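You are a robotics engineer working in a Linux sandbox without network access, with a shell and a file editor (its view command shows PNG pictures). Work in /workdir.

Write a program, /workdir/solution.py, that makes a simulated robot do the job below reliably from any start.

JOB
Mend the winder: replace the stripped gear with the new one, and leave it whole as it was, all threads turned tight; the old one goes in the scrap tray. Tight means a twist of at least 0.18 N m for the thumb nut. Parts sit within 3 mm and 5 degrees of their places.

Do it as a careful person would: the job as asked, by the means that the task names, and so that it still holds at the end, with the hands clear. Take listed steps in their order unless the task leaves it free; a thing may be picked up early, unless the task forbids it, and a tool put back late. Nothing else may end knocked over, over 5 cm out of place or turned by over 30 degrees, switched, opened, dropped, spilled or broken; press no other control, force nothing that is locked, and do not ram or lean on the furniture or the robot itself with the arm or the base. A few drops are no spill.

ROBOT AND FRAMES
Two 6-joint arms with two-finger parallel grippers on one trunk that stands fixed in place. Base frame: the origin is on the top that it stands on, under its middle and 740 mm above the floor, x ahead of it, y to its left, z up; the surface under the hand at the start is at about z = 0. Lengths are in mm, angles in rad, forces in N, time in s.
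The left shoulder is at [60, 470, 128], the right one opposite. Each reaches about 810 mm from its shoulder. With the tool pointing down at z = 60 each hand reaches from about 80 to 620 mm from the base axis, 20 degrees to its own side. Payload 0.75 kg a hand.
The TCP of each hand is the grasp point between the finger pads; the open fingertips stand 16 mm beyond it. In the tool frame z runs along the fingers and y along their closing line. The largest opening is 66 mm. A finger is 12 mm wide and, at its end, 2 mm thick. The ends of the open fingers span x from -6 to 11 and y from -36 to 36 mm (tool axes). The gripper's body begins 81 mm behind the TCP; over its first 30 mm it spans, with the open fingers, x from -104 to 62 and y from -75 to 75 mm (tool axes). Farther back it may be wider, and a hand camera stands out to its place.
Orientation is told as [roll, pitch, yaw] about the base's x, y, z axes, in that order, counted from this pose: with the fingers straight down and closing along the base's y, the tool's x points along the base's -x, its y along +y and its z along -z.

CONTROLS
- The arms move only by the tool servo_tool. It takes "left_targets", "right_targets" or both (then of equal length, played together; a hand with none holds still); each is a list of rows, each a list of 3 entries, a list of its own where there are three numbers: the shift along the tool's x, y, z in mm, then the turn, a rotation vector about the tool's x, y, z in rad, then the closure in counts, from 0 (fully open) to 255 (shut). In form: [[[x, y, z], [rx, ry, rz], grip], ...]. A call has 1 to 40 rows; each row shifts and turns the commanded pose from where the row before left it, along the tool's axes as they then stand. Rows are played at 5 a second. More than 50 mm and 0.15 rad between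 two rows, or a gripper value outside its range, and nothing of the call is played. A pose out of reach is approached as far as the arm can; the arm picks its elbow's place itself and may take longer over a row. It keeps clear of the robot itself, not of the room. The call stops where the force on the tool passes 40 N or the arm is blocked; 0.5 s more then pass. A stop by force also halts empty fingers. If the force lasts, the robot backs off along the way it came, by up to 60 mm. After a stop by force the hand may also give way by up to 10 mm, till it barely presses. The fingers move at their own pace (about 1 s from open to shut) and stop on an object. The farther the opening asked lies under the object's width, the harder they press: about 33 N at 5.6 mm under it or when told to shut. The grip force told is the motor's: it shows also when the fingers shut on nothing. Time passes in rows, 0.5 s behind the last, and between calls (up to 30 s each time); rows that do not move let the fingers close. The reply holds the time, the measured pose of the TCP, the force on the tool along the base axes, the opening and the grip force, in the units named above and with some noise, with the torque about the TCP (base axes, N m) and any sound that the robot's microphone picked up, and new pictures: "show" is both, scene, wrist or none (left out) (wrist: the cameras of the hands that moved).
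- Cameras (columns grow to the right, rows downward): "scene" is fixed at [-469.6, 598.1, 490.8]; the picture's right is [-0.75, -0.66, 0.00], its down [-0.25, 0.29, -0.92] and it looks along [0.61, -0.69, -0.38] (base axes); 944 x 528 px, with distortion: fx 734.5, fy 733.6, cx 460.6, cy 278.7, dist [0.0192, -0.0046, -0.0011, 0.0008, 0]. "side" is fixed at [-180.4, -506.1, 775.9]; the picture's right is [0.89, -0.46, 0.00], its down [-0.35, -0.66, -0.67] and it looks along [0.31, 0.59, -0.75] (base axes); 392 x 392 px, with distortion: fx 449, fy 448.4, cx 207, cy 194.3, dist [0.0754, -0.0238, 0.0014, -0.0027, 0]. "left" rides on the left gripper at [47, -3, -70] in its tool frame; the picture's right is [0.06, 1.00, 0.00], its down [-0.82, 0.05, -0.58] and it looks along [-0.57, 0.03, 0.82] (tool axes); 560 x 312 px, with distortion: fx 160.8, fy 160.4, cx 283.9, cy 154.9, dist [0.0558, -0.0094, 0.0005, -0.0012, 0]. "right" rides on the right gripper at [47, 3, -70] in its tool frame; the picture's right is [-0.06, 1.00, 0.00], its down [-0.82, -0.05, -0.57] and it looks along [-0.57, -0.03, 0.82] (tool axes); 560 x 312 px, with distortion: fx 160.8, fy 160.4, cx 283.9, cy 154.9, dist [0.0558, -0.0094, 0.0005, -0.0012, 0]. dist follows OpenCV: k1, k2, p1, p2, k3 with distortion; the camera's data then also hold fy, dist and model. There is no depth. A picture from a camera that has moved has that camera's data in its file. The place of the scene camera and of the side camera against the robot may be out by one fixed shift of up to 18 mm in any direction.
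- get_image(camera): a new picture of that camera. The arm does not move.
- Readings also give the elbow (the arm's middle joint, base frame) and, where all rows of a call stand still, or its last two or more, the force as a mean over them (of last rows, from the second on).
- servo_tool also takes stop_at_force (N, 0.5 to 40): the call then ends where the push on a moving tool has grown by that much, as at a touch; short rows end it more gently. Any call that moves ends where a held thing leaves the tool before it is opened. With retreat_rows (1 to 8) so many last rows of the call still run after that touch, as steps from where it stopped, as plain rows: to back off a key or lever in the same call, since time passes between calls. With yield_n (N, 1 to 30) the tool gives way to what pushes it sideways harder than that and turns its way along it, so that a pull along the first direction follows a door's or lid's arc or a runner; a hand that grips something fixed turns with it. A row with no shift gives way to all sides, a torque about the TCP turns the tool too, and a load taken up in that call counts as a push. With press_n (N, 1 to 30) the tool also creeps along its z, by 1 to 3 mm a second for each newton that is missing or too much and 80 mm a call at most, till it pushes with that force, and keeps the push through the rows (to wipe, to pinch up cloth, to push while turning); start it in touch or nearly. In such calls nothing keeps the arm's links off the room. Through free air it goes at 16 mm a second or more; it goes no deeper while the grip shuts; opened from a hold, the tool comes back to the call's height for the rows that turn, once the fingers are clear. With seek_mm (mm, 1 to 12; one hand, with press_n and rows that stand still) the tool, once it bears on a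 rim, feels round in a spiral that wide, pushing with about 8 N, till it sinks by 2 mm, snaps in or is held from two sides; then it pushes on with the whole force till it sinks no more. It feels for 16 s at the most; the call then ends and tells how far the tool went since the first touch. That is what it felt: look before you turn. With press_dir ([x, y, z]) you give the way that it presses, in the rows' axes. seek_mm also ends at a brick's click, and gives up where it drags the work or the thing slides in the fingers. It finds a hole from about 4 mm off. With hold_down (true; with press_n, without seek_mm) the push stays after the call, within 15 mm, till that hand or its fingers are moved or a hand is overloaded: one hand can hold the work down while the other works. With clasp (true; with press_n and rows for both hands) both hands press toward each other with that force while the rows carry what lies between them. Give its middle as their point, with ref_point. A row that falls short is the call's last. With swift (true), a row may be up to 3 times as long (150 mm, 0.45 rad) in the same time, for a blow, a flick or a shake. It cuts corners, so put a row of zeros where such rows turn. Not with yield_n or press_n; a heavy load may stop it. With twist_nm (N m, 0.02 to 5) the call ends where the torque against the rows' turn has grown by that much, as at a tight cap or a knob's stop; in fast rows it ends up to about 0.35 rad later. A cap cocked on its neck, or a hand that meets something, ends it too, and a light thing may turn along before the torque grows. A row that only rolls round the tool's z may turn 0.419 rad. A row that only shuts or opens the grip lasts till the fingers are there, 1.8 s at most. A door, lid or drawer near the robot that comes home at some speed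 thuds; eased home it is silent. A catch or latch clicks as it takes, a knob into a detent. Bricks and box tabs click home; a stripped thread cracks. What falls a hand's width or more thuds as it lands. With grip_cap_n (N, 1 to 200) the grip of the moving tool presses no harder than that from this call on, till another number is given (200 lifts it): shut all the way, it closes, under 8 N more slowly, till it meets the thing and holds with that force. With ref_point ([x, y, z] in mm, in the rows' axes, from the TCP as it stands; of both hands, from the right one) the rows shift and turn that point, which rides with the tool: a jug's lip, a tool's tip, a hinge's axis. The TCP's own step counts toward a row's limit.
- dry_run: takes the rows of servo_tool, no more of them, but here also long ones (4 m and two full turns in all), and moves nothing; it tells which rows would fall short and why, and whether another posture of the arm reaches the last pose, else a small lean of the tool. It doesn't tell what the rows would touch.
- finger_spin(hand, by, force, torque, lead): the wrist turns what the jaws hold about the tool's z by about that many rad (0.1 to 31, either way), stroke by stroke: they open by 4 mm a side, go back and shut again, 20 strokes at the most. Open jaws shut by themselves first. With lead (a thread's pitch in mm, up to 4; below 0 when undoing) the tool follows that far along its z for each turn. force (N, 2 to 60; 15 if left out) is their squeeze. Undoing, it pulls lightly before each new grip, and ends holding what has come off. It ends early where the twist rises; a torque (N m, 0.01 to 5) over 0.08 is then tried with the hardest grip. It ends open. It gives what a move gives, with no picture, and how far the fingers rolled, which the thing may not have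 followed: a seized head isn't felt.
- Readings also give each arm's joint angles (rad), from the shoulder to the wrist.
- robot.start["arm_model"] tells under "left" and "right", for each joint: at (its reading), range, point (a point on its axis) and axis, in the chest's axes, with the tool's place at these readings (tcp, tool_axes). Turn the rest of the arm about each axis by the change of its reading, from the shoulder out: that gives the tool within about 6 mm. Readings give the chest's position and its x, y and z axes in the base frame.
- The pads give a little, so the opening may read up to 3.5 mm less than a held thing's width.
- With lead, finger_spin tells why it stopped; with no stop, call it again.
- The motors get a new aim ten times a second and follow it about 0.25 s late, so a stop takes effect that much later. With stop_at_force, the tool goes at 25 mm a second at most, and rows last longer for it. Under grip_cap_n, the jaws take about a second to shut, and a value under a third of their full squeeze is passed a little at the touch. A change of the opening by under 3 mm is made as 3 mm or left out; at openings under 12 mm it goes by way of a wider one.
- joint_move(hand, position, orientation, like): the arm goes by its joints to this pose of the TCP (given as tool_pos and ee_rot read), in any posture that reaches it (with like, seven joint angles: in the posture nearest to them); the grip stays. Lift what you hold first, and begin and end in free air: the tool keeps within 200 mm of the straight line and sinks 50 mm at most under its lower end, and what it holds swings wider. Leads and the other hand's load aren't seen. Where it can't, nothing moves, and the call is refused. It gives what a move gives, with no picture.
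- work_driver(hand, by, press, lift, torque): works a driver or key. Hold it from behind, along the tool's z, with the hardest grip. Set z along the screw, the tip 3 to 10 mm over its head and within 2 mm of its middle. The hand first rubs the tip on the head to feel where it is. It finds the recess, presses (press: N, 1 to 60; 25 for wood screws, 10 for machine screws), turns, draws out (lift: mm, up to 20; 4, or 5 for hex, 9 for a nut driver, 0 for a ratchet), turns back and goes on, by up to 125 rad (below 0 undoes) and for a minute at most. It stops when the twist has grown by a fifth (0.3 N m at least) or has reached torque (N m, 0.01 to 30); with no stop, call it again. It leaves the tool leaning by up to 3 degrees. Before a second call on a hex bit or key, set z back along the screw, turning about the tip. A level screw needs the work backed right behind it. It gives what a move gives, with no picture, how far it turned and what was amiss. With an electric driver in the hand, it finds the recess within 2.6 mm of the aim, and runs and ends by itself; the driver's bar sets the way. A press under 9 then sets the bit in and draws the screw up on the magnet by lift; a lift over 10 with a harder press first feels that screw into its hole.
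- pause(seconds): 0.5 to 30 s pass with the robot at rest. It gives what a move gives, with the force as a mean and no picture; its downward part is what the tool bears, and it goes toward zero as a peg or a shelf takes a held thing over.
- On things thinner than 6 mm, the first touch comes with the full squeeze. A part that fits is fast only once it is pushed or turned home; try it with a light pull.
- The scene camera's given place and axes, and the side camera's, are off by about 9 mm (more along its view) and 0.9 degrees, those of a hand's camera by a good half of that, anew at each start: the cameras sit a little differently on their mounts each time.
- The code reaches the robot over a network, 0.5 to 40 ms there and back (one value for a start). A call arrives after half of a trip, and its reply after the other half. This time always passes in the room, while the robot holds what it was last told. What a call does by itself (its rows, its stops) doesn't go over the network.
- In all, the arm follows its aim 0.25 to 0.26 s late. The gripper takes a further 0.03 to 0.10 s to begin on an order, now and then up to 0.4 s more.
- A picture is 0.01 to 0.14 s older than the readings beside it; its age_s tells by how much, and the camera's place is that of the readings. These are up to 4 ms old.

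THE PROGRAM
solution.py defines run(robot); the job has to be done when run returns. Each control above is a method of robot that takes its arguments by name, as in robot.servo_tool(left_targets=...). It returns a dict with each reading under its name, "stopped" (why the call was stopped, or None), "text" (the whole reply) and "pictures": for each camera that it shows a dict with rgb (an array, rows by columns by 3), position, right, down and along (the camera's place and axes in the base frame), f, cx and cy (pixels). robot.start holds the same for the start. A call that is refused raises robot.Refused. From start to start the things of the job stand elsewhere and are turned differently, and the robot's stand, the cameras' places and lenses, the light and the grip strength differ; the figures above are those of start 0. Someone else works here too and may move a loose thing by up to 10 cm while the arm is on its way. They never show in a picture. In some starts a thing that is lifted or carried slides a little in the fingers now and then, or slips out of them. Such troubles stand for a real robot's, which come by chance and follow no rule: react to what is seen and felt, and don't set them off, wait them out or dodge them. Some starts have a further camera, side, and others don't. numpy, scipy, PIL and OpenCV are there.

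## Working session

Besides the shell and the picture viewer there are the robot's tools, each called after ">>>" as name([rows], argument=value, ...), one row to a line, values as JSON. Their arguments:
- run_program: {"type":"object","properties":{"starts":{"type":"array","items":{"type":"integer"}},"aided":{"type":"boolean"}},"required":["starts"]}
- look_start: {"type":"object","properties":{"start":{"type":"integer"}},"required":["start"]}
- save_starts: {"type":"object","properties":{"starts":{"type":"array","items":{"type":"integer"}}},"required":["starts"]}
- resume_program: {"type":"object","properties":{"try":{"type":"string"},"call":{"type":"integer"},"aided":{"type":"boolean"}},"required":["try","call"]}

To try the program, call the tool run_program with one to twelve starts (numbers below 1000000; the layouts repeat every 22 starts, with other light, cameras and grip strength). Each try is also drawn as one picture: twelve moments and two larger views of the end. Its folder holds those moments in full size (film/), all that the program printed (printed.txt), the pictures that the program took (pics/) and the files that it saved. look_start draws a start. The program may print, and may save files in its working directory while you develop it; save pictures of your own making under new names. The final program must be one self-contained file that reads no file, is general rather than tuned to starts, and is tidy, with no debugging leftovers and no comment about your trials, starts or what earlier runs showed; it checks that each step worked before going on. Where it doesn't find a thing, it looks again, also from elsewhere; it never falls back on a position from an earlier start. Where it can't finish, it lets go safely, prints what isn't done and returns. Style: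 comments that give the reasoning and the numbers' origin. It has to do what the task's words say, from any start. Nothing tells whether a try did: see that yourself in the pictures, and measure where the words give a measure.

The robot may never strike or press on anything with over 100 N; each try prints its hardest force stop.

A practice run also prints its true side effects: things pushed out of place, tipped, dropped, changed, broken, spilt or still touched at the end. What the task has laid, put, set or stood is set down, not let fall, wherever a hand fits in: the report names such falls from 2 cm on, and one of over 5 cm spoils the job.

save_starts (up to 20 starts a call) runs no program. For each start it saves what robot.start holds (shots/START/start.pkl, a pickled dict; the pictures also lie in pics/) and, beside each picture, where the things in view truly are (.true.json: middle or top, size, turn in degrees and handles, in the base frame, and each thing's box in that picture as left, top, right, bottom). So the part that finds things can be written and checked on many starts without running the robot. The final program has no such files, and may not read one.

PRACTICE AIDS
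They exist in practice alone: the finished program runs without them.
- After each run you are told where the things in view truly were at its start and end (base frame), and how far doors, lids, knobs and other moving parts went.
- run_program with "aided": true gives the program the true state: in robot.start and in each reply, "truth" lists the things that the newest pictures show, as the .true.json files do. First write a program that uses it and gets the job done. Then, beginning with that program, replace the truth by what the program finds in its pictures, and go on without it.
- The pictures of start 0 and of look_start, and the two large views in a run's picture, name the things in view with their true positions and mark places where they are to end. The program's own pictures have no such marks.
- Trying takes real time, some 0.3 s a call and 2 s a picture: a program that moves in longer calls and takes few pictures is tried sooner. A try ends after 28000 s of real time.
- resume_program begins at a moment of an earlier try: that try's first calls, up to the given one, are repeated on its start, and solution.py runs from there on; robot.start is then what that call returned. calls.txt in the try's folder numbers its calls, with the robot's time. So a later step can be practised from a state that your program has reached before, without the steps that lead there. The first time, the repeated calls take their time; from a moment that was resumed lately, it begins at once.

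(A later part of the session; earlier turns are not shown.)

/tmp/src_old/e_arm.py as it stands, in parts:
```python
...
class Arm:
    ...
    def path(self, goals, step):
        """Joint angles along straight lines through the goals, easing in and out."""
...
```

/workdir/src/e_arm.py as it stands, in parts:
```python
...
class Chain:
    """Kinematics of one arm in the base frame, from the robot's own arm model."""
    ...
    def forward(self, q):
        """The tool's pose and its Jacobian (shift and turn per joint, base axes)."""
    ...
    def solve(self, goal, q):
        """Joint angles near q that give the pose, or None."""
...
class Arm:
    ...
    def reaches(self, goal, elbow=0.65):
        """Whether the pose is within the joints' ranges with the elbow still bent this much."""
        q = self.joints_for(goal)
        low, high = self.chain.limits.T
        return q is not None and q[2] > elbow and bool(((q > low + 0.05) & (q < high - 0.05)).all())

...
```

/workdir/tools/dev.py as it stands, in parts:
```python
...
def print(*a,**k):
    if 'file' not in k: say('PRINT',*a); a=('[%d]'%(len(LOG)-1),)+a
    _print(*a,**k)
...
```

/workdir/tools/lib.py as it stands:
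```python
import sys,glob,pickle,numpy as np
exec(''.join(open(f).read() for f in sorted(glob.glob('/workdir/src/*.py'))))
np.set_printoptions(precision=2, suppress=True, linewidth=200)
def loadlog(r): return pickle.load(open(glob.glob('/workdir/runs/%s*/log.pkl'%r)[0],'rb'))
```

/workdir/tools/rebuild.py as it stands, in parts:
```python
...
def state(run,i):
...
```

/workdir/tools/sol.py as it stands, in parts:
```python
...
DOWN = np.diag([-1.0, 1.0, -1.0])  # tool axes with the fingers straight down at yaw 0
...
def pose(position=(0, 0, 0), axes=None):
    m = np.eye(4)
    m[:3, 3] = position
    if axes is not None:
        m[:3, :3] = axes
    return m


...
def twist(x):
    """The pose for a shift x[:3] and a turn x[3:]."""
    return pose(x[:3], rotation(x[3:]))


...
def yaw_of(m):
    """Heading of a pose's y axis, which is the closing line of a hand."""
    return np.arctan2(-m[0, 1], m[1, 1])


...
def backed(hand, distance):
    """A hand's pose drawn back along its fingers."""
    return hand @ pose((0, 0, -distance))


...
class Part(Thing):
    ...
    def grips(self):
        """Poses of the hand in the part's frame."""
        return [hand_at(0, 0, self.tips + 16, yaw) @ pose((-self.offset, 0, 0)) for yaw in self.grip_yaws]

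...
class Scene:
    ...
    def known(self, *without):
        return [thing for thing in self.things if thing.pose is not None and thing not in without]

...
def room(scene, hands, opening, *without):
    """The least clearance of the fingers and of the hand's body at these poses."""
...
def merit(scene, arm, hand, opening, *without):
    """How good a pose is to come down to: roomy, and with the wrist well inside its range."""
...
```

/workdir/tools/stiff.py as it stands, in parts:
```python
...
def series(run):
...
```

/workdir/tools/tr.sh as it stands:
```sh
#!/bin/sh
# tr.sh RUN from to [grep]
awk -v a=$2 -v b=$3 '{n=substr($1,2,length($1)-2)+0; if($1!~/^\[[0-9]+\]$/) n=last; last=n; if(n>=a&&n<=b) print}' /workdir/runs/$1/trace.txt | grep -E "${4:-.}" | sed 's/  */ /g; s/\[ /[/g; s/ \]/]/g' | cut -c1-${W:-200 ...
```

```bash
cd /workdir && W=200 tools/tr.sh 019_start13 120 229 | grep -v "fix l True"
```

```text
[120] track scrap tray True 0.95/80 [-5.8 291.8 -1.6] yaw -180.0 tilt 0.9 | TRUE [-5. 290. 11.] yaw 0 tilt 0 z [0.0, 22.0]
[120] ===== fitting the new gear t=269
[121] move 1 miss [-2. 2.4 -1.6] hand [161.2 465.9 318.4] yaw -0.00 w 37.9 F [-8.6 -0.7 -11.8] Tz 0.05
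[122] move 1 miss [-0.4 0.8 0.2] hand [104.7 -108.4 83.8] yaw -0.70 w 38.1 F [-7.1 -12.4 0.1] Tz -0.01
[122] fix r True 0.82/30 hand [106.6 -107.9 84.3] yaw -0.70 moved [1.8 0.5 0.5] 0.0deg
[122] track new gear True 0.97/169 [104.4 -108.3 -0.7] yaw 5.0 tilt 0.7 | TRUE [104. -108. 11.] yaw 59 tilt 0 z [0.0, 22.0]
[123] move 1 miss [-0.1 -0.4 0.7] hand [105.4 -109.5 46.5] yaw -0.70 w 38.1 F [2.2 3. 5.9] Tz -0.01
[123] fix r True 0.95/27 hand [105.8 -109.6 46.5] yaw -0.70 moved [0.4 -0.1 0.] 0.0deg
[123] track new gear True 0.92/154 [104.3 -108.3 -0.7] yaw 5.0 tilt 0.4 | TRUE [104. -108. 11.] yaw 59 tilt 0 z [0.0, 22.0]
[123] settle 0.3 hand [105.8 -109.6 46.5] yaw -0.70 w 38.1 F [2.2 3. 5.9] Tz -0.01
[124] move 1 miss [-0.7 0.4 0.] hand [105. -109. 27.9] yaw -0.70 w 38.1 F [-0.2 2.4 5.6] Tz 0.06
[124] fix r True 0.97/25 hand [105.5 -109. 27.7] yaw -0.70 moved [0.5 -0. -0.2] 0.0deg
[124] track new gear True 0.89/141 [104.4 -108.5 -1.2] yaw 5.0 tilt 0.4 | TRUE [104. -108. 11.] yaw 59 tilt 0 z [0.0, 22.0]
[124] settle 1.0 hand [105.5 -109. 27.7] yaw -0.70 w 38.1 F [-0.2 2.4 5.6] Tz 0.06
[125] fingers 0 gf 33.2 hand [105.4 -109.3 27.2] yaw -0.70 w 20.5 F [-0.1 -2. 5.] Tz 0.02
[126] move 1 miss [-0.3 -0.9 -1.6] hand [105.1 -110.2 41.6] yaw -0.70 w 20.5 F [-1.1 -1.7 -8.3] Tz 0.07 load [103.9 -109.7 13.2]
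[126] fix r True 0.99/27 hand [104.9 -110.2 41.5] yaw -0.70 moved [-0.2 0. -0.1] 0.0deg
[126] grasp new gear 0.89 in hand [1.3 -0.1 28.3] lean [-0.2 0.1] w 20.5 load [103.8 -109.8 13.2] yaw 4.9 tilt 0.7 | TRUE [104. -109. 25.] yaw 59 tilt 0 z [14.0, 36.0]
[127] move 2 miss [0.7 -1.6 -1.3] hand [0.5 -0.4 113.] yaw 1.72 w 20.5 F [-2.9 -18.4 -3.9] Tz -0.06 load [0.7 -1.8 84.7]
[127] fix r True 0.83/130 hand [2.1 -1.4 112.9] yaw 1.72 moved [1.6 -0.9 -0.1] 0.2deg
[127] grasp new gear 0.87 in hand [1. -0.2 28.7] lean [0.2 0.1] w 20.5 load [2.3 -2.4 84.2] yaw 143.6 tilt 0.2 | TRUE [2. -3. 96.] yaw -163 tilt 0 z [85.0, 106.0]
[128] move 1 miss [0.5 -1.1 -1.8] hand [0.2 -0. 98.9] yaw 1.73 w 20.5 F [0.7 -0.4 5.] Tz -0.05 load [0.4 -1.3 70.2]
[128] fix r True 0.88/135 hand [0.5 -0.1 99.3] yaw 1.73 moved [0.3 -0.1 0.4] 0.0deg
[128] grasp new gear 0.86 in hand [0.9 -0.2 28.8] lean [0.4 -0.] w 20.5 load [0.6 -1.2 70.5] yaw 144.0 tilt 0.4 | TRUE [1. -2. 82.] yaw -162 tilt 1 z [71.0, 93.0]
[129] settle 0.8 hand [0.1 0.6 99.5] yaw 1.73 w 20.5 F [0. -5.3 -6.8] Tz 0.04 load [0.2 -0.4 70.7]
[130] move 1 miss [0.4 -0.2 -0.8] hand [0. 0.8 95.] yaw 1.73 w 20.5 F [0.1 -0.8 5.] Tz 0.02 load [0.2 -0.2 66.2]
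[131] press 2.5 hand [-0.1 1.1 92.4] yaw 1.73 w 20.5 F [2.3 5.9 5.7] Tz 0.05 load [0.2 0.2 63.6]
[132] press 2.5 hand [-0.1 1. 90.9] yaw 1.73 w 20.5 F [1.4 4.3 4.6] Tz 0.02 load [0.2 0.1 62.1]
[133] press 2.5 hand [-0.1 1.2 88.7] yaw 1.73 w 20.5 F [1.4 4.1 5.5] Tz 0.01 load [0.2 0.2 59.8]
[134] press 2.5 hand [-0.3 1.2 86.2] yaw 1.73 w 20.5 F [2.2 4.2 5.5] Tz 0.04 load [-0.1 0.3 57.3]
[135] press 2.5 hand [-0.4 1.3 82.9] yaw 1.73 w 20.5 F [0.8 3. 5.8] Tz 0.02 load [-0.2 0.3 54.1]
[136] press 2.5 hand [-0.4 1.3 80.9] yaw 1.73 w 20.5 F [0.8 4. 5.6] Tz 0.05 load [-0.2 0.3 52.1]
[137] press 2.5 hand [-0.5 1.5 78.] yaw 1.73 w 20.5 F [0.9 3.8 5.5] Tz 0.02 load [-0.3 0.5 49.2]
[138] press 2.5 hand [-0.4 1.4 75.1] yaw 1.73 w 20.5 F [1.5 4.1 6.2] Tz -0.02 load [-0.2 0.5 46.3]
[139] press 2.5 hand [-0.4 1.1 73.2] yaw 1.73 w 20.5 F [3.1 6.2 5.3] Tz 0.02 load [-0.2 0.2 44.4]
[140] press 2.5 hand [-0.4 1.3 71.7] yaw 1.73 w 20.5 F [1.7 4.9 5.9] Tz 0.05 load [-0.2 0.4 42.9]
[141] press 2.5 hand [-0.7 1.3 68.6] yaw 1.73 w 20.5 F [2. 5.7 6.] Tz 0.05 load [-0.4 0.5 39.8]
[142] press 2.5 hand [-0.6 1.3 67.2] yaw 1.73 w 20.5 F [0.8 5.7 6.] Tz 0.02 load [-0.3 0.5 38.3]
[143] press 2.5 hand [-0.6 1.3 64.1] yaw 1.73 w 20.5 F [1.5 5.9 7.5] Tz -0.01 load [-0.3 0.4 35.2]
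[144] press 2.5 hand [-0.8 1.4 61.9] yaw 1.73 w 20.5 F [1. 5.5 5.7] Tz 0.05 load [-0.5 0.7 33.]
[145] press 2.5 hand [-0.8 1.5 59.1] yaw 1.73 w 20.5 F [0.9 6. 6.3] Tz 0.01 load [-0.5 0.8 30.3]
[146] press 2.5 hand [-1. 1.4 56.7] yaw 1.73 w 20.5 F [1.2 5.6 6.] Tz 0.01 load [-0.7 0.7 27.9]
[147] press 2.5 hand [-0.8 1.4 54.4] yaw 1.73 w 20.5 F [0.2 7. 5.9] Tz 0.02 load [-0.5 0.6 25.5]
[148] press 2.5 hand [-0.7 1.3 51.9] yaw 1.73 w 20.5 F [2.7 8.2 6.8] Tz 0.03 load [-0.4 0.6 23.]
[149] press 2.5 hand [-0.8 1.6 49.] yaw 1.73 w 20.5 F [1.1 5.5 5.] Tz 0.01 load [-0.5 0.8 20.2]
[150] press 2.5 hand [-0.8 1.3 47.2] yaw 1.73 w 20.5 F [1.6 8.8 6.7] Tz 0.02 load [-0.5 0.6 18.3]
[151] press 2.5 hand [-0.7 1.4 45.9] yaw 1.73 w 20.5 F [1.6 7.9 11.4] Tz 0.02 load [-0.4 0.7 17.]
[152] fix r True 0.82/156 hand [-0.5 1.1 45.8] yaw 1.73 moved [0.2 -0.3 -0.1] 0.1deg
[152] grasp new gear 0.81 in hand [1.2 -0.1 28.2] lean [0.8 -0.] w 20.5 load [-0.2 0.1 17.5] yaw 144.7 tilt 1.1 | TRUE [0. 0. 29.] yaw -162 tilt 0 z [18.0, 40.0]
[153] relax hand [-0.5 1.1 45.7] yaw 1.74 w 20.5 F [1.4 6.9 0.5] Tz -0.02 load [-0.3 0. 17.5]
[154] fingers 38 gf 0.0 hand [-0.5 1.5 45.7] yaw 1.74 w 37.4 F [1.5 7.2 2.7] Tz -0.01
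[155] move 1 miss [-0.3 -0.4 -3.] hand [-0.9 0.6 97.6] yaw 1.75 w 37.4 F [-0.2 -2.4 -8.6] Tz 0.00
[155] fix r True 0.87/184 hand [-1.1 0.9 97.4] yaw 1.75 moved [-0.2 0.3 -0.2] 0.0deg
[155] track new gear True 0.95/144 [-0.1 -0.2 18.2] yaw 144.9 tilt 0.8 | TRUE [0. 0. 29.] yaw -161 tilt 0 z [18.0, 40.0]
[155] ===== fitting the cover t=316
[156] move 2 miss [-0. -0.3 2.1] hand [154.2 -476.7 322.1] yaw -0.00 w 37.4 F [-8.7 1.2 -11.4] Tz -0.07
[157] move 1 miss [-0.6 -2.2 -2.] hand [-139.3 152. 99.8] yaw -0.79 w 42.9 F [3.6 11.7 -1.7] Tz -0.02
[157] track cover True 0.92/194 [-140.3 155.9 0.2] yaw 0.4 tilt 0.2 | TRUE [-140. 171. 21.] yaw 0 tilt 0 z [0.0, 43.0]
[158] move 1 miss [-0.2 -1.9 -0.8] hand [-138.8 152.5 63.9] yaw -0.78 w 42.9 F [-2.1 -2.3 6.5] Tz -0.04
[158] track cover True 0.85/179 [-140.7 156.1 0.6] yaw 0.5 tilt 0.4 | TRUE [-140. 171. 21.] yaw 0 tilt 0 z [0.0, 43.0]
[159] settle 0.8 hand [-138.7 153.9 63.4] yaw -0.78 w 42.9 F [-1.4 -14.8 -1.8] Tz -0.03
[160] move 1 miss [0.6 -0.2 -1.] hand [-138.4 154.4 46.1] yaw -0.78 w 42.9 F [-0.5 -2. 6.9] Tz -0.08
[160] track cover True 0.84/169 [-140.4 156.2 0.6] yaw 0.4 tilt 0.3 | TRUE [-140. 171. 21.] yaw 0 tilt 0 z [0.0, 43.0]
[160] settle 0.9 hand [-138.5 154.3 46.1] yaw -0.78 w 42.9 F [-0.5 -2. 6.9] Tz -0.08
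[161] fingers 0 gf 33.1 hand [-138.8 154.7 44.9] yaw -0.78 w 27.2 F [0.7 -0.2 6.4] Tz -0.02
[162] move 1 miss [-0.7 -2.2 0.] hand [-139.4 152.5 60.9] yaw -0.78 w 27.2 F [-0.9 0.4 -11.3] Tz -0.01 load [-141.1 154.1 16.6]
[162] grasp cover 0.79 in hand [1.7 0.1 44.4] lean [0.4 -0.1] w 27.2 load [-141. 154. 16.5] yaw 0.4 tilt 0.2 | TRUE [-141. 168. 37.] yaw 0 tilt 0 z [16.0, 58.0]
[163] move 4 miss [-0.2 2.6 -3.7] hand [1.2 1.1 134.7] yaw -0.79 w 27.2 F [-0.4 4.7 2.3] Tz -0.07 load [-0.4 3.2 90.3]
[163] fix l False 0.00/0 hand [1.4 1. 134.6] yaw -0.79 moved [0.2 -0.2 -0.1] 0.1deg
[163] grasp cover 0.71 in hand [1.7 0.3 44.8] lean [0.4 -0.2] w 27.2 load [-0.1 3.1 89.9] yaw -0.6 tilt 0.8 | TRUE [0. 17. 111.] yaw 0 tilt 1 z [89.0, 133.0]
[164] move 1 miss [-0.6 0.1 -0.4] hand [0.8 -1.4 101.4] yaw -0.79 w 27.2 F [1.7 -3.2 5.5] Tz -0.04 load [-0.9 -0. 56.6]
[164] fix l False 0.00/0 hand [0.8 -1.4 101.4] yaw -0.79 moved [0. -0. -0.] 0.0deg
[164] grasp cover 0.76 in hand [1.8 0.1 44.6] lean [0.2 -0.] w 27.2 load [-1.1 -0.1 56.8] yaw -0.0 tilt 0.7 | TRUE [0. 15. 77.] yaw 0 tilt 0 z [56.0, 99.0]
[165] settle 0.9 hand [1.3 -1.3 101.3] yaw -0.79 w 27.2 F [-0.7 -1.2 -0.8] Tz 0.02 load [-0.6 0. 56.7]
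[166] move 1 miss [0.8 -0.2 -1.3] hand [2.1 -1.6 95.3] yaw -0.79 w 27.2 F [0.6 -5.2 4.3] Tz -0.06 load [0.8 -0.2 50.7]
[167] press 2.5 hand [2. -1.4 93.7] yaw -0.79 w 27.2 F [0.8 -3.5 4.1] Tz -0.06 load [0.8 -0. 49.1]
[168] press 2.5 hand [2.1 -1. 91.9] yaw -0.79 w 27.2 F [1.1 -2.7 5.8] Tz -0.01 load [0.8 0.4 47.3]
[169] press 2.5 hand [1.8 -1.7 89.4] yaw -0.79 w 27.2 F [1.4 -4.7 5.7] Tz -0.01 load [0.6 -0.4 44.8]
[170] press 2.5 hand [1.7 -1.6 86.8] yaw -0.79 w 27.2 F [0.3 -4.1 5.5] Tz -0.08 load [0.5 -0.3 42.2]
[171] press 2.5 hand [1.8 -1.4 84.6] yaw -0.79 w 27.2 F [1.2 -3.4 5.4] Tz 0.00 load [0.5 -0.1 40.]
[172] press 2.5 hand [1.5 -2.3 81.9] yaw -0.79 w 27.2 F [1.1 -2.9 5.1] Tz -0.01 load [0.2 -0.9 37.3]
[173] press 2.5 hand [1.5 -2.1 79.2] yaw -0.79 w 27.2 F [1.3 -4.2 6.2] Tz -0.02 load [0.3 -0.7 34.6]
[174] press 2.5 hand [1.4 -1.9 76.8] yaw -0.79 w 27.2 F [1.1 -4.2 5.8] Tz 0.01 load [0.2 -0.5 32.2]
[175] press 2.5 hand [1.4 -2. 74.3] yaw -0.79 w 27.2 F [1. -2.9 5.4] Tz -0.02 load [0.1 -0.6 29.7]
[176] press 2.5 hand [1.1 -2. 71.6] yaw -0.79 w 27.2 F [0.9 -2.4 5.2] Tz -0.04 load [-0.1 -0.6 27.1]
[177] press 2.5 hand [0.5 -1.1 68.8] yaw -0.79 w 27.2 F [1.3 -4.1 4.3] Tz -0.03 load [-0.7 0.2 24.2]
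[178] press 2.5 hand [0.7 -1.7 66.9] yaw -0.79 w 27.2 F [2. -3.2 4.7] Tz -0.01 load [-0.5 -0.4 22.4]
[179] press 2.5 hand [0.9 -1.8 64.3] yaw -0.79 w 27.2 F [1.3 -2.7 5.5] Tz -0.01 load [-0.3 -0.5 19.8]
[180] press 2.5 hand [0.9 -2. 62.] yaw -0.79 w 27.2 F [2.6 -3.6 5.4] Tz -0.05 load [-0.4 -0.7 17.5]
[181] press 2.5 hand [0.5 -1.9 61.] yaw -0.79 w 27.2 F [2.6 -4.1 9.5] Tz -0.01 load [-0.7 -0.7 16.4]
[182] press 2.5 hand [0.5 -1.9 60.9] yaw -0.79 w 27.2 F [2.5 -6.8 16.8] Tz -0.02 load [-0.7 -0.7 16.3]
[183] grasp cover 0.71 in hand [2.1 0.2 44.8] lean [0. -0.2] w 27.2 load [-0.2 -0.6 16.3] yaw -0.4 tilt 0.2 | TRUE [0. 14. 37.] yaw 0 tilt 0 z [16.0, 59.0]
[184] relax hand [1.2 -2.2 61.2] yaw -0.79 w 27.2 F [0.2 -1.4 0.1] Tz 0.02 load [-0.1 -0.6 16.4]
[185] fingers 42.6 gf 0.1 hand [1.2 -2.2 61.3] yaw -0.79 w 43.2 F [-0.6 -1.6 0.] Tz 0.01
[186] move 1 miss [0.8 -0.6 -3.7] hand [2. -2.6 112.7] yaw -0.79 w 43.2 F [-0.7 1. -10.] Tz 0.02
[186] track cover True 0.89/148 [-0.3 -0.7 16.3] yaw -0.4 tilt 0.0 | TRUE [0. 14. 37.] yaw 0 tilt 0 z [16.0, 59.0]
[186] ===== screwing the thumb nut tight t=361
[187] move 2 miss [-0.1 -0.9 2.8] hand [-59.9 150.9 75.9] yaw 0.26 w 40.2 F [-0.3 -2.5 7.1] Tz -0.06
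[187] track thumb nut True 0.99/75 [-59.5 151.9 -0.9] yaw 0.0 tilt 0.2 | TRUE [-60. 152. 6.] yaw 69 tilt 0 z [0.0, 12.0]
[188] move 1 miss [0.2 0. -0.8] hand [-59.2 152. 35.8] yaw 0.26 w 40.2 F [-1.9 3.4 3.] Tz -0.05
[188] track thumb nut True 0.93/75 [-59.4 152.1 -0.7] yaw 0.0 tilt 1.1 | TRUE [-60. 152. 6.] yaw 69 tilt 0 z [0.0, 12.0]
[188] settle 0.7 hand [-59.1 151.9 36.] yaw 0.26 w 40.2 F [-1.9 3.4 3.] Tz -0.05
[189] move 1 miss [0.3 -2. 5.5] hand [-58.8 150.4 24.3] yaw 0.27 w 38.7 F [-0.3 0. 23.8] Tz -0.05
[189] track thumb nut True 0.92/75 [-59.5 151.6 -0.7] yaw 0.0 tilt 1.6 | TRUE [-60. 152. 6.] yaw 69 tilt 0 z [0.0, 12.0]
[193] settle 2.7 hand [-59.3 151.7 21.5] yaw 0.26 w 38.9 F [-0.1 21.2 27.4] Tz -0.08
[194] > stopped in row 1 (left hand): the force on the tool passed its limit at 40 N (the readings are from after the stop); the commanded pose is now the measured one
[194] PRINT While screwing the thumb nut tight: stopped in row 1 (left hand): the force on the tool passed its limit at 40 N (the readings are from after the stop); the commanded pose is now the measu
[195] sync hand [-59.3 152. 16.9] yaw 0.26 w 33.6 F [0.4 1.2 6.5] Tz -0.05
[196] fingers 47.6 gf 0.1 hand [-60.5 156.5 17.4] yaw 0.26 w 44.6 F [-0.1 10.3 19.4] Tz 0.02
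[197] move 1 miss [0.4 -0.6 -0.6] hand [-60.1 155.9 71.8] yaw 0.26 w 47.7 F [-0.5 -0.7 -9.] Tz -0.07
[198] move 1 miss [-0.2 0.7 -2.9] hand [-58.1 153.8 70.8] yaw 0.26 w 40.6 F [1.5 -12.8 -1.1] Tz -0.06
[198] track thumb nut True 0.92/75 [-59.6 151.5 -0.9] yaw 0.0 tilt 1.7 | TRUE [-60. 152. 6.] yaw 69 tilt 0 z [0.0, 12.0]
[199] move 1 miss [0.7 3.3 -10.1] hand [-58.2 155.6 26.5] yaw 0.26 w 40.6 F [0.4 -3.7 5.9] Tz -0.03
[199] track thumb nut True 0.90/75 [-59.8 151.7 -0.3] yaw 0.1 tilt 1.9 | TRUE [-60. 152. 6.] yaw 69 tilt 0 z [0.0, 12.0]
[200] settle 0.4 hand [-59.4 152.9 37.2] yaw 0.26 w 40.6 F [1.6 -6.8 -6.] Tz 0.06
[201] move 1 miss [-0.4 2. -2.2] hand [-59.7 154.2 16.9] yaw 0.26 w 39.4 F [-1.4 1.3 27.8] Tz -0.12
[201] fix l False 0.30/32 hand [-59.7 154.2 16.9] yaw 0.26 moved [-0. -0. -0.] 0.0deg
[201] track thumb nut True 0.89/75 [-59.6 151.8 -0.4] yaw 0.0 tilt 2.0 | TRUE [-60. 152. 6.] yaw 69 tilt 0 z [0.0, 12.0]
[205] settle 2.2 hand [-59.8 153.8 17.4] yaw 0.26 w 39.7 F [0.3 -6.5 -3.5] Tz -0.06
[206] fingers 0 gf 32.8 hand [-58.9 150.8 19.8] yaw 0.27 w 24.8 F [-1.3 -2.5 -1.7] Tz 0.03
[207] move 1 miss [-0. -1.3 2.6] hand [-58.9 149.5 38.3] yaw 0.27 w 24.8 F [0.1 1.2 -10.8] Tz 0.06 load [-59.1 148.8 18.1]
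[207] grasp thumb nut 0.94 in hand [-0.3 0.2 19.2] lean [1.1 -1.1] w 24.8 load [-59.1 148.9 19.1] yaw -0.0 tilt 1.3 | TRUE [-59. 149. 25.] yaw 69 tilt 1 z [19.0, 31.0]
[208] move 3 miss [0.7 0.4 -8.5] hand [0.6 0.5 96.7] yaw 1.32 w 24.8 F [-3.9 17.4 -4.3] Tz -0.02 load [0.6 0.7 77.5]
[208] grasp thumb nut 0.95 in hand [-0.3 0.3 19.8] lean [-1.7 -1.2] w 24.8 load [0.6 0.6 76.5] yaw 60.4 tilt 1.9 | TRUE [1. 0. 83.] yaw 129 tilt 2 z [77.0, 90.0]
[209] move 1 miss [0.6 0.8 -4.3] hand [0.2 0.1 87.4] yaw 1.32 w 24.8 F [-2.6 19.9 -3.6] Tz 0.03 load [0.4 1.1 67.7]
[209] grasp thumb nut 0.95 in hand [-0.6 0.3 20.2] lean [-1. -1.2] w 24.8 load [0.9 1.3 67.2] yaw 60.8 tilt 1.4 | TRUE [1. 0. 74.] yaw 130 tilt 4 z [67.0, 82.0]
[212] settle 0.5 hand [-0.1 -1.1 91.5] yaw 1.32 w 24.8 F [-0.3 -2.3 -6.4] Tz 0.00 load [0.2 -0.1 71.3]
[213] move 1 miss [-0.1 -0.3 0.7] hand [-0.5 -1.2 87.9] yaw 1.32 w 24.8 F [1.5 -9.5 3.2] Tz -0.01 load [-0.1 -0.4 67.7]
[214] press 2.5 hand [-0.5 -1.7 87.5] yaw 1.32 w 24.8 F [2. -8.7 3.6] Tz 0.00 load [-0.1 -1. 67.3]
[215] press 2.5 hand [-0.6 -1.1 85.6] yaw 1.32 w 24.8 F [2.5 -11. 9.3] Tz -0.01 load [-0.2 -0.3 65.4]
[216] press 2.5 hand [-0.5 -1.3 85.] yaw 1.32 w 24.8 F [1.9 -8.5 10.9] Tz -0.02 load [-0.1 -0.6 64.8]
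[217] press 2.5 hand [-0.5 -1.3 85.] yaw 1.32 w 24.8 F [2.9 -8.6 15.] Tz -0.09 load [-0.1 -0.6 64.8]
[218] roll -5.52 True hand [0.3 -0.5 83.3] yaw 2.10 w 24.8 F [1.5 -1.5 6.8] Tz -0.01 load [0.4 -0.3 63.]
[219] move 1 miss [-0.3 0.3 -6.] hand [0. -0.3 85.2] yaw 2.11 w 24.8 F [-1. 6.8 -23.5] Tz 0.05 load [0.1 0.1 65.]
[220] relax hand [-0.1 -0.3 85.2] yaw 2.11 w 24.8 F [-0.7 1.1 -2.1] Tz -0.01 load [-0. 0.1 65.]
[221] fingers 40 gf 0.1 hand [0. -0.4 85.3] yaw 2.11 w 39.8 F [-0.4 1.3 -1.4] Tz 0.01
[222] roll 5.48 True hand [0.8 -1.3 85.8] yaw 1.29 w 39.8 F [0.6 -7.4 1.1] Tz -0.08
[222] fix l False 0.42/234 hand [0.8 -1.3 85.8] yaw 1.29 moved [-0. -0. 0.] 0.0deg
[222] track thumb nut True 0.92/75 [-0.1 -0.3 64.8] yaw 0.0 tilt 1.6 | TRUE [0. 0. 71.] yaw 175 tilt 0 z [65.0, 77.0]
[226] settle 0.5 hand [-0.1 0. 85.] yaw 1.30 w 39.8 F [2. -7. -6.] Tz 0.00
[227] fingers 0 gf 32.7 hand [0. -0.3 86.2] yaw 1.30 w 25.4 F [3.7 -15.5 0.3] Tz -0.05
[228] roll -0.15 True hand [-0. -0.3 86.2] yaw 1.16 w 25.4 F [1. -6.2 -4.8] Tz 0.04
[229] PRINT Traceback (most recent call last):
 File "solution.py", line 1972, in run
 try: (globals().get('main') or _run)(Spy(robot))
 ~~~~~~~~~~~~~~~~~~~~~~~~~~~~~~~^^^^^^^^^^^^
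 File "solution.py", line 1867, in run
 job.attempt(name, step)
 ~~~~~~~~~~~^^^^^^^^^^^^
 File "solution.py", line 1925, in g
 t0=time.process_time(); r=f(*a,**k); CPU[name]=CPU.get(name,0)+time.process_time()-t0
 ~^^^^^^^^
 File "solution.py", line 1838, in attempt
 return step()
 File "solution.py", line 1799, in screw_on
 seated = not arm.roll(arm.roll_left(-1) + 0.4, step, twist_nm=0.15, may_stop=True)
 ~~~~~~~~^^^^^^^^^^^^^^^^^^^^^^^^^^^^^^^^^^^^^^^^^^^^^^^^^^^^^^^^^^^^^
 File "solution.py", line 1926, in g
 if after: after(r,*a,**k)
 ~~~~~^^^^^^^^^^
TypeError: <lambda>() takes 3 positional arguments but 4 were given
[229] cpu {'align': 4.8, 'find_mount': 0.2, '__init__': 0.2, 'sync': 0.0, 'choose_route': 6.2, 'move': 2.4, 'find': 2.0, 'fix': 4.4, 'align_thing': 2.4, 'fit': 1.9, 'locate': 3.0, 'choose_viewpoint': 
[229] band [[[-0.002, 0.004], [-0.048, -0.002], [-0.015, 0.005], [-0.002, 0.003], [-0.008, 0.003], [-0.003, 0.002]], [[0.002, 0.003], [-0.034, 0.001], [-0.012, 0.003], [-0.001, 0.003], [-0.008, 0.0], 
```

```bash
cd /workdir/tools && cat rebuild.py && cat > /tmp/q.py <<'E'
import sys; sys.path.insert(0,'/workdir/tools')
from rebuild import *
for run,i in(('019_start5',200),('019_start13',186)):
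    job=state(run,i); sc=job.scene; arm=job.arms[0]
    for t in sc.known(): print(t.name,t.pose[:3,3].round(1),round(np.degrees(yaw_of(t.pose))))
    p=sc.nut
    for g in p.grips()[::2]:
        h=p.pose@g; h2=p.home@g
        print('%.2f'%yaw_of(h),arm.reaches(h),np.round(room(sc,[backed(h,d) for d in(0,15,35,55)],40,p),1),'%.1f'%merit(sc,arm,h,40,p),'| home',arm.reaches(h2),np.round(room(sc,[backed(h2,d) for d in(0,15,35,55)],40,p),1))
E
python3 /tmp/q.py
```

```text
# state of a run at a call, for offline planning checks
from show import *
class Fake:
    def __init__(s,st): s.start=dict(st,pictures={c:unpack(p) for c,p in st['pictures'].items()})
def state(run,i):
    L=loadlog(run); sc=Scene(); T={t.name:t for t in sc.things}; rb=Fake(L[0]['out'])
    n=[x for e in L[:i+1] for x in e.get('notes',[]) if 'camera' in x][-1]
    sc.base=n['base']
    for k,p in n['poses'].items(): T[k].pose=T[k].last_seen=p; T[k].landmark=k in n['marks']
    arms=[Arm(rb,s) for s in('left','right')]
    for a in arms:
        a.base=sc.base; a.read([e['out'] for e in L[:i+1] if 'left_tool_pos' in e['out']][-1])
    return L,sc,armsTraceback (most recent call last):
  File "/tmp/q.py", line 4, in <module>
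    job=state(run,i); sc=job.scene; arm=job.arms[0]
                         ^^^^^^^^^
AttributeError: 'tuple' object has no attribute 'scene'
```

```bash
cd /workdir/tools && sed -i 's/job=state(run,i); sc=job.scene; arm=job.arms\[0\]/L,sc,arms=state(run,i); arm=arms[0]/' /tmp/q.py && python3 /tmp/q.py; W=200 ../tools/tr.sh 019_start5 0 200 "thumb nut|spot" | tail -12
```

```text
winder [0. 0. 0.] 0
scrap tray [ -5.6 292.2  -1. ] 0
leaflet [207.5 110.1  -1.2] 9
stripped gear [ -3.9 291.    3.3] -69
new gear [-0.  -0.4 18.1] 20
cover [ 1.2 -0.2 16.5] 0
thumb nut [-83.9 -38.5  -2.6] 0
crank [  3.7 170.7   2.5] 91
yarn cone [-111.2 -157.5   -0.7] 0
-3.14 True [ 0.  11.1] -inf | home True [ 8.3 30.2]
-2.62 True [ 0.  10.5] -inf | home True [ 8.1 30. ]
-2.09 True [ 0.  27.2] -inf | home True [ 7.9 44.7]
-1.57 True [ 0.  28.8] -inf | home True [ 7.9 40.9]
-1.05 True [ 0.  29.5] -inf | home True [ 8.  40.9]
-0.52 True [ 0.  21.7] -inf | home True [ 8.1 44.2]
0.00 True [ 0.  35.9] -inf | home True [ 8.  30.2]
0.53 True [ 0.  43.6] -inf | home True [ 7.9 30. ]
1.05 True [ 0.  28.8] -inf | home True [ 7.9 44.7]
1.57 True [ 0.  28.8] -inf | home True [ 8.  37.7]
2.10 True [ 0.  31.3] -inf | home False [ 8.1 37.8]
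2.62 True [ 0.  20.6] -inf | home True [ 8.4 44.2]
winder [0. 0. 0.] 0
scrap tray [ -5.8 291.8  -1.6] -180
leaflet [112.6 185.6   1.5] -5
stripped gear [ -6.6 290.7   3.4] -50
new gear [-0.1 -0.2 18.2] 145
cover [-0.1 -0.6 16.4] 0
thumb nut [-59.7 151.6  -1.4] 0
crank [ 62.1 166.6   2.8] -1
yarn cone [-10.8 174.1  -0.3] 0
-3.14 True [0.2 1.3] -inf | home True [ 7.7 30.2]
-2.62 True [0.2 1.3] -inf | home True [ 7.8 30. ]
-2.09 True [5.3 2.8] 5.4 | home True [ 8. 43.]
-1.57 True [-10.1  18.3] -inf | home True [ 8.  40.9]
-1.05 True [-10.   18.3] -inf | home True [ 7.8 40.9]
-0.52 True [-6.1 18.3] -inf | home True [ 7.7 42.1]
0.00 True [ 0.2 19.3] -inf | home True [ 7.8 30.2]
0.52 True [ 0.2 21.2] -inf | home True [ 8.1 30. ]
1.05 True [ 2.5 18.4] 8.5 | home True [ 8.4 43. ]
1.57 False [-10.2  18.3] -inf | home True [ 8.3 37.7]
2.09 True [-9.7 18.3] -inf | home True [ 8.  37.8]
2.62 True [-4.1 13.8] -inf | home True [ 7.8 44.2]
[85] track thumb nut True 0.76/76 [-0.2 -0. 61.6] yaw 0.0 tilt 1.4 | TRUE [0. 0. 68.] yaw -140 tilt 0 z [62.0, 74.0]
[90] track thumb nut True 0.85/75 [-0.3 0. 62.6] yaw 0.0 tilt 1.9 | TRUE [0. 0. 69.] yaw 176 tilt 0 z [63.0, 75.0]
[96] track thumb nut True 0.83/75 [-0.4 0. 63.8] yaw 0.0 tilt 1.6 | TRUE [0. 0. 70.] yaw 129 tilt 0 z [64.0, 76.0]
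[105] track thumb nut True 0.93/76 [-0.3 0.1 64.9] yaw 0.0 tilt 2.1 | TRUE [0. 0. 71.] yaw 76 tilt 0 z [65.0, 77.0]
[110] grasp thumb nut 0.99 in hand [-0.2 -0.2 18.3] lean [-2. 1.1] w 25.0 load [0.6 -0.4 84.7] yaw -45.2 tilt 2.9 | TRUE [1. -1. 91.] yaw 32 tilt 1 z [85.0, 97.0]
[110] spot cover [-135.7 60.9 0.] yaw -0.0 tilt 0.0
[110] spot thumb nut [-83.5 -38. 0.] yaw -0.0 tilt 0.0
[112] grasp thumb nut 0.96 in hand [-0.2 -0.2 18.3] lean [-2.1 1.] w 25.0 load [-83. -39.6 17.2] yaw 0.2 tilt 0.5 | TRUE [-83. -39. 24.] yaw 77 tilt 2 z [17.0, 30.0]
[119] track thumb nut True 0.88/76 [-83.9 -38.5 -2.6] yaw 0.1 tilt 0.8 | TRUE [-83. -39. 6.] yaw 78 tilt 0 z [0.0, 12.0]
[125] spot cover [-136.1 80.9 0.] yaw -0.0 tilt 0.0
[200] ===== screwing the thumb nut tight t=396
[200] PRINT While screwing the thumb nut tight: no hand can get at the thumb nut.
```

```bash
cd /workdir/tools && cat > /tmp/q.py <<'E'
from stiff import *
for run,rg in(('019_start0',range(14,35)),('019_start13',range(16,24))):
  for x in series(run) if 0 else []: pass
  L=loadlog(run); ch=Chain(L[0]['out'],'left'); side='left'
  def rd(o):
    m=pose(o[side+'_tool_pos'],Rotation.from_euler('xyz',o[side+'_ee_rot']).as_matrix()@DOWN)
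    j=np.array(o[side+'_joint angles'])[Chain.JOINTS]; q=ch.solve(m,j); return m,(j if q is None else q)
  aim=rd(L[0]['out'])[0]
  for i,e in enumerate(L[1:],1):
    o=e['out']; a=e['args']
    if 'left_tool_pos' not in o: continue
    m,q=rd(o)
    if e['name']=='joint_move' and a['hand']==side: aim=m
    elif 'left_targets' in a:
        if o['stopped']: aim=m
        else:
            for r in a['left_targets']: aim=aim@twist(np.r_[r[0],r[1]].astype(float))
    if i in rg:
        J=ch.forward(q)[1].copy(); J[:3]/=1000
        W=np.r_[o[side+'_ft_force'],o[side+'_ft_torque']]
        print(i,e['name'][:5],'q',(q*1000).round()[[1,2,4]],'e',((ch.solve(aim,q)-q)*1000).round(),'W',W,'tau',(J.T@W).round(2),'tauF',(J[:3].T@W[:3])[[1,2,4]].round(2))
  print(np.linalg.inv(J.T)[:3].round(1)); print(J.round(2))
E
PYTHONPATH=/workdir/tools python3 /tmp/q.py 2>&1 || (cp /tmp/q.py ./q_.py; python3 q_.py; rm q_.py)
```

```text
Traceback (most recent call last):
  File "/tmp/q.py", line 1, in <module>
    from stiff import *
  File "/workdir/tools/stiff.py", line 1, in <module>
    from lib import *
  File "/workdir/tools/lib.py", line 2, in <module>
    exec(''.join(open(f).read() for f in sorted(glob.glob('/workdir/src/*.py'))))
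    ~~~~^^^^^^^^^^^^^^^^^^^^^^^^^^^^^^^^^^^^^^^^^^^^^^^^^^^^^^^^^^^^^^^^^^^^^^^^^
  File "<string>", line 13, in <module>
ModuleNotFoundError: No module named 'cv2'
14 servo q [ 631.  804. 1738.] e [  2.  -1. -19.   4.  11.   4.] W [-3.3  24.6  -7.8  -0.36 -0.13 -0.02] tau [-0.26  2.45  5.84 -0.18  4.53 -0.02] tauF [2.83 6.22 4.91]
15 servo q [ 628.  941. 1614.] e [ -1. -49.   9.   6. -10.  -3.] W [  4.7  -26.4    4.6    0.4    0.11  -0.02] tau [-0.27 -1.72 -6.26 -0.06 -4.9  -0.02] tauF [-2.14 -6.68 -5.32]
16 servo q [ 624.  938. 1624.] e [ -0. -49.  -2.   2.   0.   2.] W [  1.6  -11.3   -2.6   -0.17  -0.01   0.03] tau [ 0.06  1.3  -1.66  0.05 -2.47  0.03] tauF [ 1.47 -1.49 -2.3 ]
17 servo q [ 619. 1005. 1549.] e [  0. -50.   8.  -0.  -9.   3.] W [  4.2  -25.3    2.9    0.4   -0.02   0.02] tau [-0.16 -1.26 -5.99 -0.11 -4.71  0.03] tauF [-1.65 -6.38 -5.1 ]
18 servo q [ 620.  992. 1559.] e [ -0. -26.  -7.  -5.  -0.   0.] W [-1.   11.6  -7.   -0.41  0.03 -0.01] tau [-0.4   3.24  4.12 -0.08  1.88 -0.02] tauF [3.64 4.52 2.28]
19 servo q [ 619. 1011. 1545.] e [  0. -25.  -3.  -1.   1.  -2.] W [  1.9  -15.4    4.2    0.36   0.14   0.  ] tau [ 0.27 -1.91 -4.23  0.19 -2.69 -0.  ] tauF [-2.29 -4.6  -3.07]
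20 servo q [ 619. 1003. 1553.] e [ -0. -25. -15.   4.   5.   1.] W [ 0.4  -1.2  -1.7   0.24 -0.07 -0.03] tau [-0.08  1.1   0.46 -0.15 -0.03 -0.03] tauF [ 0.87  0.23 -0.26]
21 servo q [ 619.  991. 1562.] e [  0. -26.  -4.   2.  -4.   1.] W [-1.7  15.6  -6.2  -0.33 -0.07  0.02] tau [-0.4   2.89  4.8  -0.18  2.76  0.02] tauF [3.23 5.14 3.09]
22 servo q [ 648.  903. 1650.] e [ -1. -30. -24.   3.  12.   0.] W [ -3.7   27.2  -22.5   -0.85  -0.14   0.  ] tau [-0.29 10.5  10.93 -0.13  4.35 -0.  ] tauF [11.36 11.8   5.21]
23 servo q [ 653.  895. 1658.] e [ -2. -32. -33.   4.  18.   0.] W [ -5.4   27.3  -25.3   -0.76  -0.17  -0.01] tau [ 0.58 12.02 11.84  0.16  4.44 -0.01] tauF [12.8  12.62  5.22]
24 servo q [ 665.  880. 1671.] e [0. 0. 0. 0. 0. 0.] W [  2.5  -16.     4.2    0.39   0.08  -0.05] tau [ 0.06 -1.64 -3.9   0.03 -2.77 -0.05] tauF [-2.04 -4.29 -3.17]
25 joint q [ 668.  880. 1672.] e [0. 0. 0. 0. 0. 0.] W [ 1.5  -2.7   5.3   0.24  0.04  0.  ] tau [-0.55 -2.48 -1.82 -0.21 -0.25  0.  ] tauF [-2.72 -2.06 -0.49]
26 servo q [ 693.  823. 1725.] e [ -0. -21. -37.   1.  23.   1.] W [ -5.6   29.   -22.1   -0.94  -0.12  -0.01] tau [ 0.54 10.18 10.62  0.22  4.48 -0.01] tauF [11.13 11.57  5.43]
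27 servo q [ 707.  810. 1735.] e [0. 0. 0. 0. 0. 0.] W [  2.4  -17.9    5.5    0.37   0.03  -0.01] tau [ 0.22 -2.35 -4.45  0.06 -3.09 -0.01] tauF [-2.72 -4.82 -3.46]
28 joint q [ 709.  810. 1735.] e [0. 0. 0. 0. 0. 0.] W [ 1.1  -4.9   5.3   0.21  0.02 -0.03] tau [-0.14 -2.5  -2.18 -0.08 -0.67 -0.03] tauF [-2.71 -2.39 -0.88]
29 servo q [ 750.  724. 1803.] e [ -0. -31. -18.   0.  14.   1.] W [ -4.4   30.8  -23.7   -1.09  -0.21  -0.03] tau [-0.2  10.89 10.58 -0.12  4.41 -0.02] tauF [12.   11.69  5.52]
30 servo q [ 760.  714. 1812.] e [0. 0. 0. 0. 0. 0.] W [  2.5  -17.3    5.3    0.42   0.06   0.02] tau [ 0.09 -2.19 -3.95  0.04 -2.88  0.02] tauF [-2.62 -4.38 -3.3 ]
31 joint q [ 759.  719. 1808.] e [0. 0. 0. 0. 0. 0.] W [-1.6  10.9   1.9  -0.31 -0.08 -0.02] tau [-0.04 -1.38  1.04 -0.05  1.91 -0.02] tauF [-1.06  1.36  2.23]
32 servo q [ 809.  627. 1881.] e [0. 0. 0. 0. 0. 0.] W [  3.5  -22.4   10.     0.2   -0.01   0.02] tau [-0.02 -4.84 -5.98 -0.04 -3.91  0.03] tauF [-5.04 -6.17 -4.11]
33 joint q [ 809.  627. 1881.] e [0. 0. 0. 0. 0. 0.] W [-0.7   4.6   5.3  -0.3  -0.04 -0.01] tau [-0.   -3.1  -0.96  0.01  0.8  -0.01] tauF [-2.79 -0.66  1.1 ]
34 servo q [ 861.  533. 1953.] e [0. 0. 0. 0. 0. 0.] W [  2.9  -20.     8.4   -0.11  -0.01   0.05] tau [ 0.07 -4.33 -5.13  0.04 -3.72  0.05] tauF [-4.22 -5.02 -3.61]
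[[-1.8  1.5 -2.9 -0.4  1.4 -1.9]
 [-0.3 -9.6 18.3 -0.1 -8.7 -0.3]
 [ 0.   1.8 -6.7  0.   5.   0. ]]
[[-0.51  0.   -0.02 -0.18 -0.03  0.  ]
 [-0.08 -0.01  0.14 -0.03  0.19  0.  ]
 [-0.   -0.52 -0.25  0.    0.04  0.  ]
 [ 0.    0.99  0.99 -0.15  0.99  0.03]
 [ 0.    0.15  0.15  0.97  0.15 -0.2 ]
 [-1.    0.   -0.   -0.18 -0.    0.98]]
16 servo q [ 591.  967. 1580.] e [  1. -46.  -3.   0.  -2.  -1.] W [  4.4  -20.6    3.2    0.48   0.01  -0.03] tau [-0.65 -0.75 -4.61 -0.25 -3.73 -0.01] tauF [-1.23 -5.08 -4.2 ]
17 servo q [ 592. 1027. 1526.] e [-3. -3. -1.  3.  0. -2.] W [-0.4  -4.5   6.2   0.43 -0.01 -0.01] tau [ 0.55 -2.77 -2.37  0.2  -0.45  0.01] tauF [-3.19 -2.79 -0.87]
18 servo q [ 593. 1024. 1529.] e [ -1. -27.  -4.  -3.  -8.   5.] W [-0.8   5.3  -3.4   0.08  0.12 -0.01] tau [ 0.02  1.84  2.26  0.06  1.17 -0.01] tauF [1.74 2.16 1.07]
19 servo q [ 591. 1028. 1525.] e [ -1. -25.  -7.   1.  -4.  -2.] W [  3.5  -13.7    6.4    0.78   0.15  -0.08] tau [-0.66 -2.48 -4.13 -0.18 -2.01 -0.05] tauF [-3.27 -4.93 -2.81]
20 servo q [ 619.  932. 1620.] e [ -1. -33. -11.   1.   3.   0.] W [ -4.4   29.1  -20.6   -0.86  -0.2   -0.01] tau [ 0.04  9.28 10.87 -0.26  4.88 -0.04] tauF [10.16 11.75  5.76]
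21 servo q [ 622.  926. 1626.] e [ -2. -35. -21.   2.  11.   0.] W [ -4.7   28.8  -24.6   -0.89  -0.21   0.02] tau [ 0.19 11.31 11.93 -0.22  4.75 -0.01] tauF [12.22 12.84  5.66]
22 servo q [ 623.  902. 1649.] e [ -2. -34. -13.   1.   2.   2.] W [-1.3   9.5  -9.5  -0.42 -0.17 -0.01] tau [-0.05  4.24  4.12 -0.21  1.41 -0.02] tauF [4.68 4.57 1.85]
[[-1.9  0.8 -1.4 -0.1  0.7 -1.9]
 [-0.3 -5.   8.7 -0.  -3.7 -0.4]
 [ 0.   0.2 -3.7  0.   3.5  0.1]]
[[-0.51  0.   -0.03 -0.2  -0.03 -0.  ]
 [-0.08 -0.02  0.18 -0.03  0.2   0.  ]
 [-0.   -0.52 -0.29  0.01  0.01  0.  ]
 [ 0.    0.99  0.99 -0.16  0.99  0.04]
 [ 0.    0.16  0.16  0.99  0.16 -0.03]
 [-1.    0.    0.   -0.05 -0.03  1.  ]]
```

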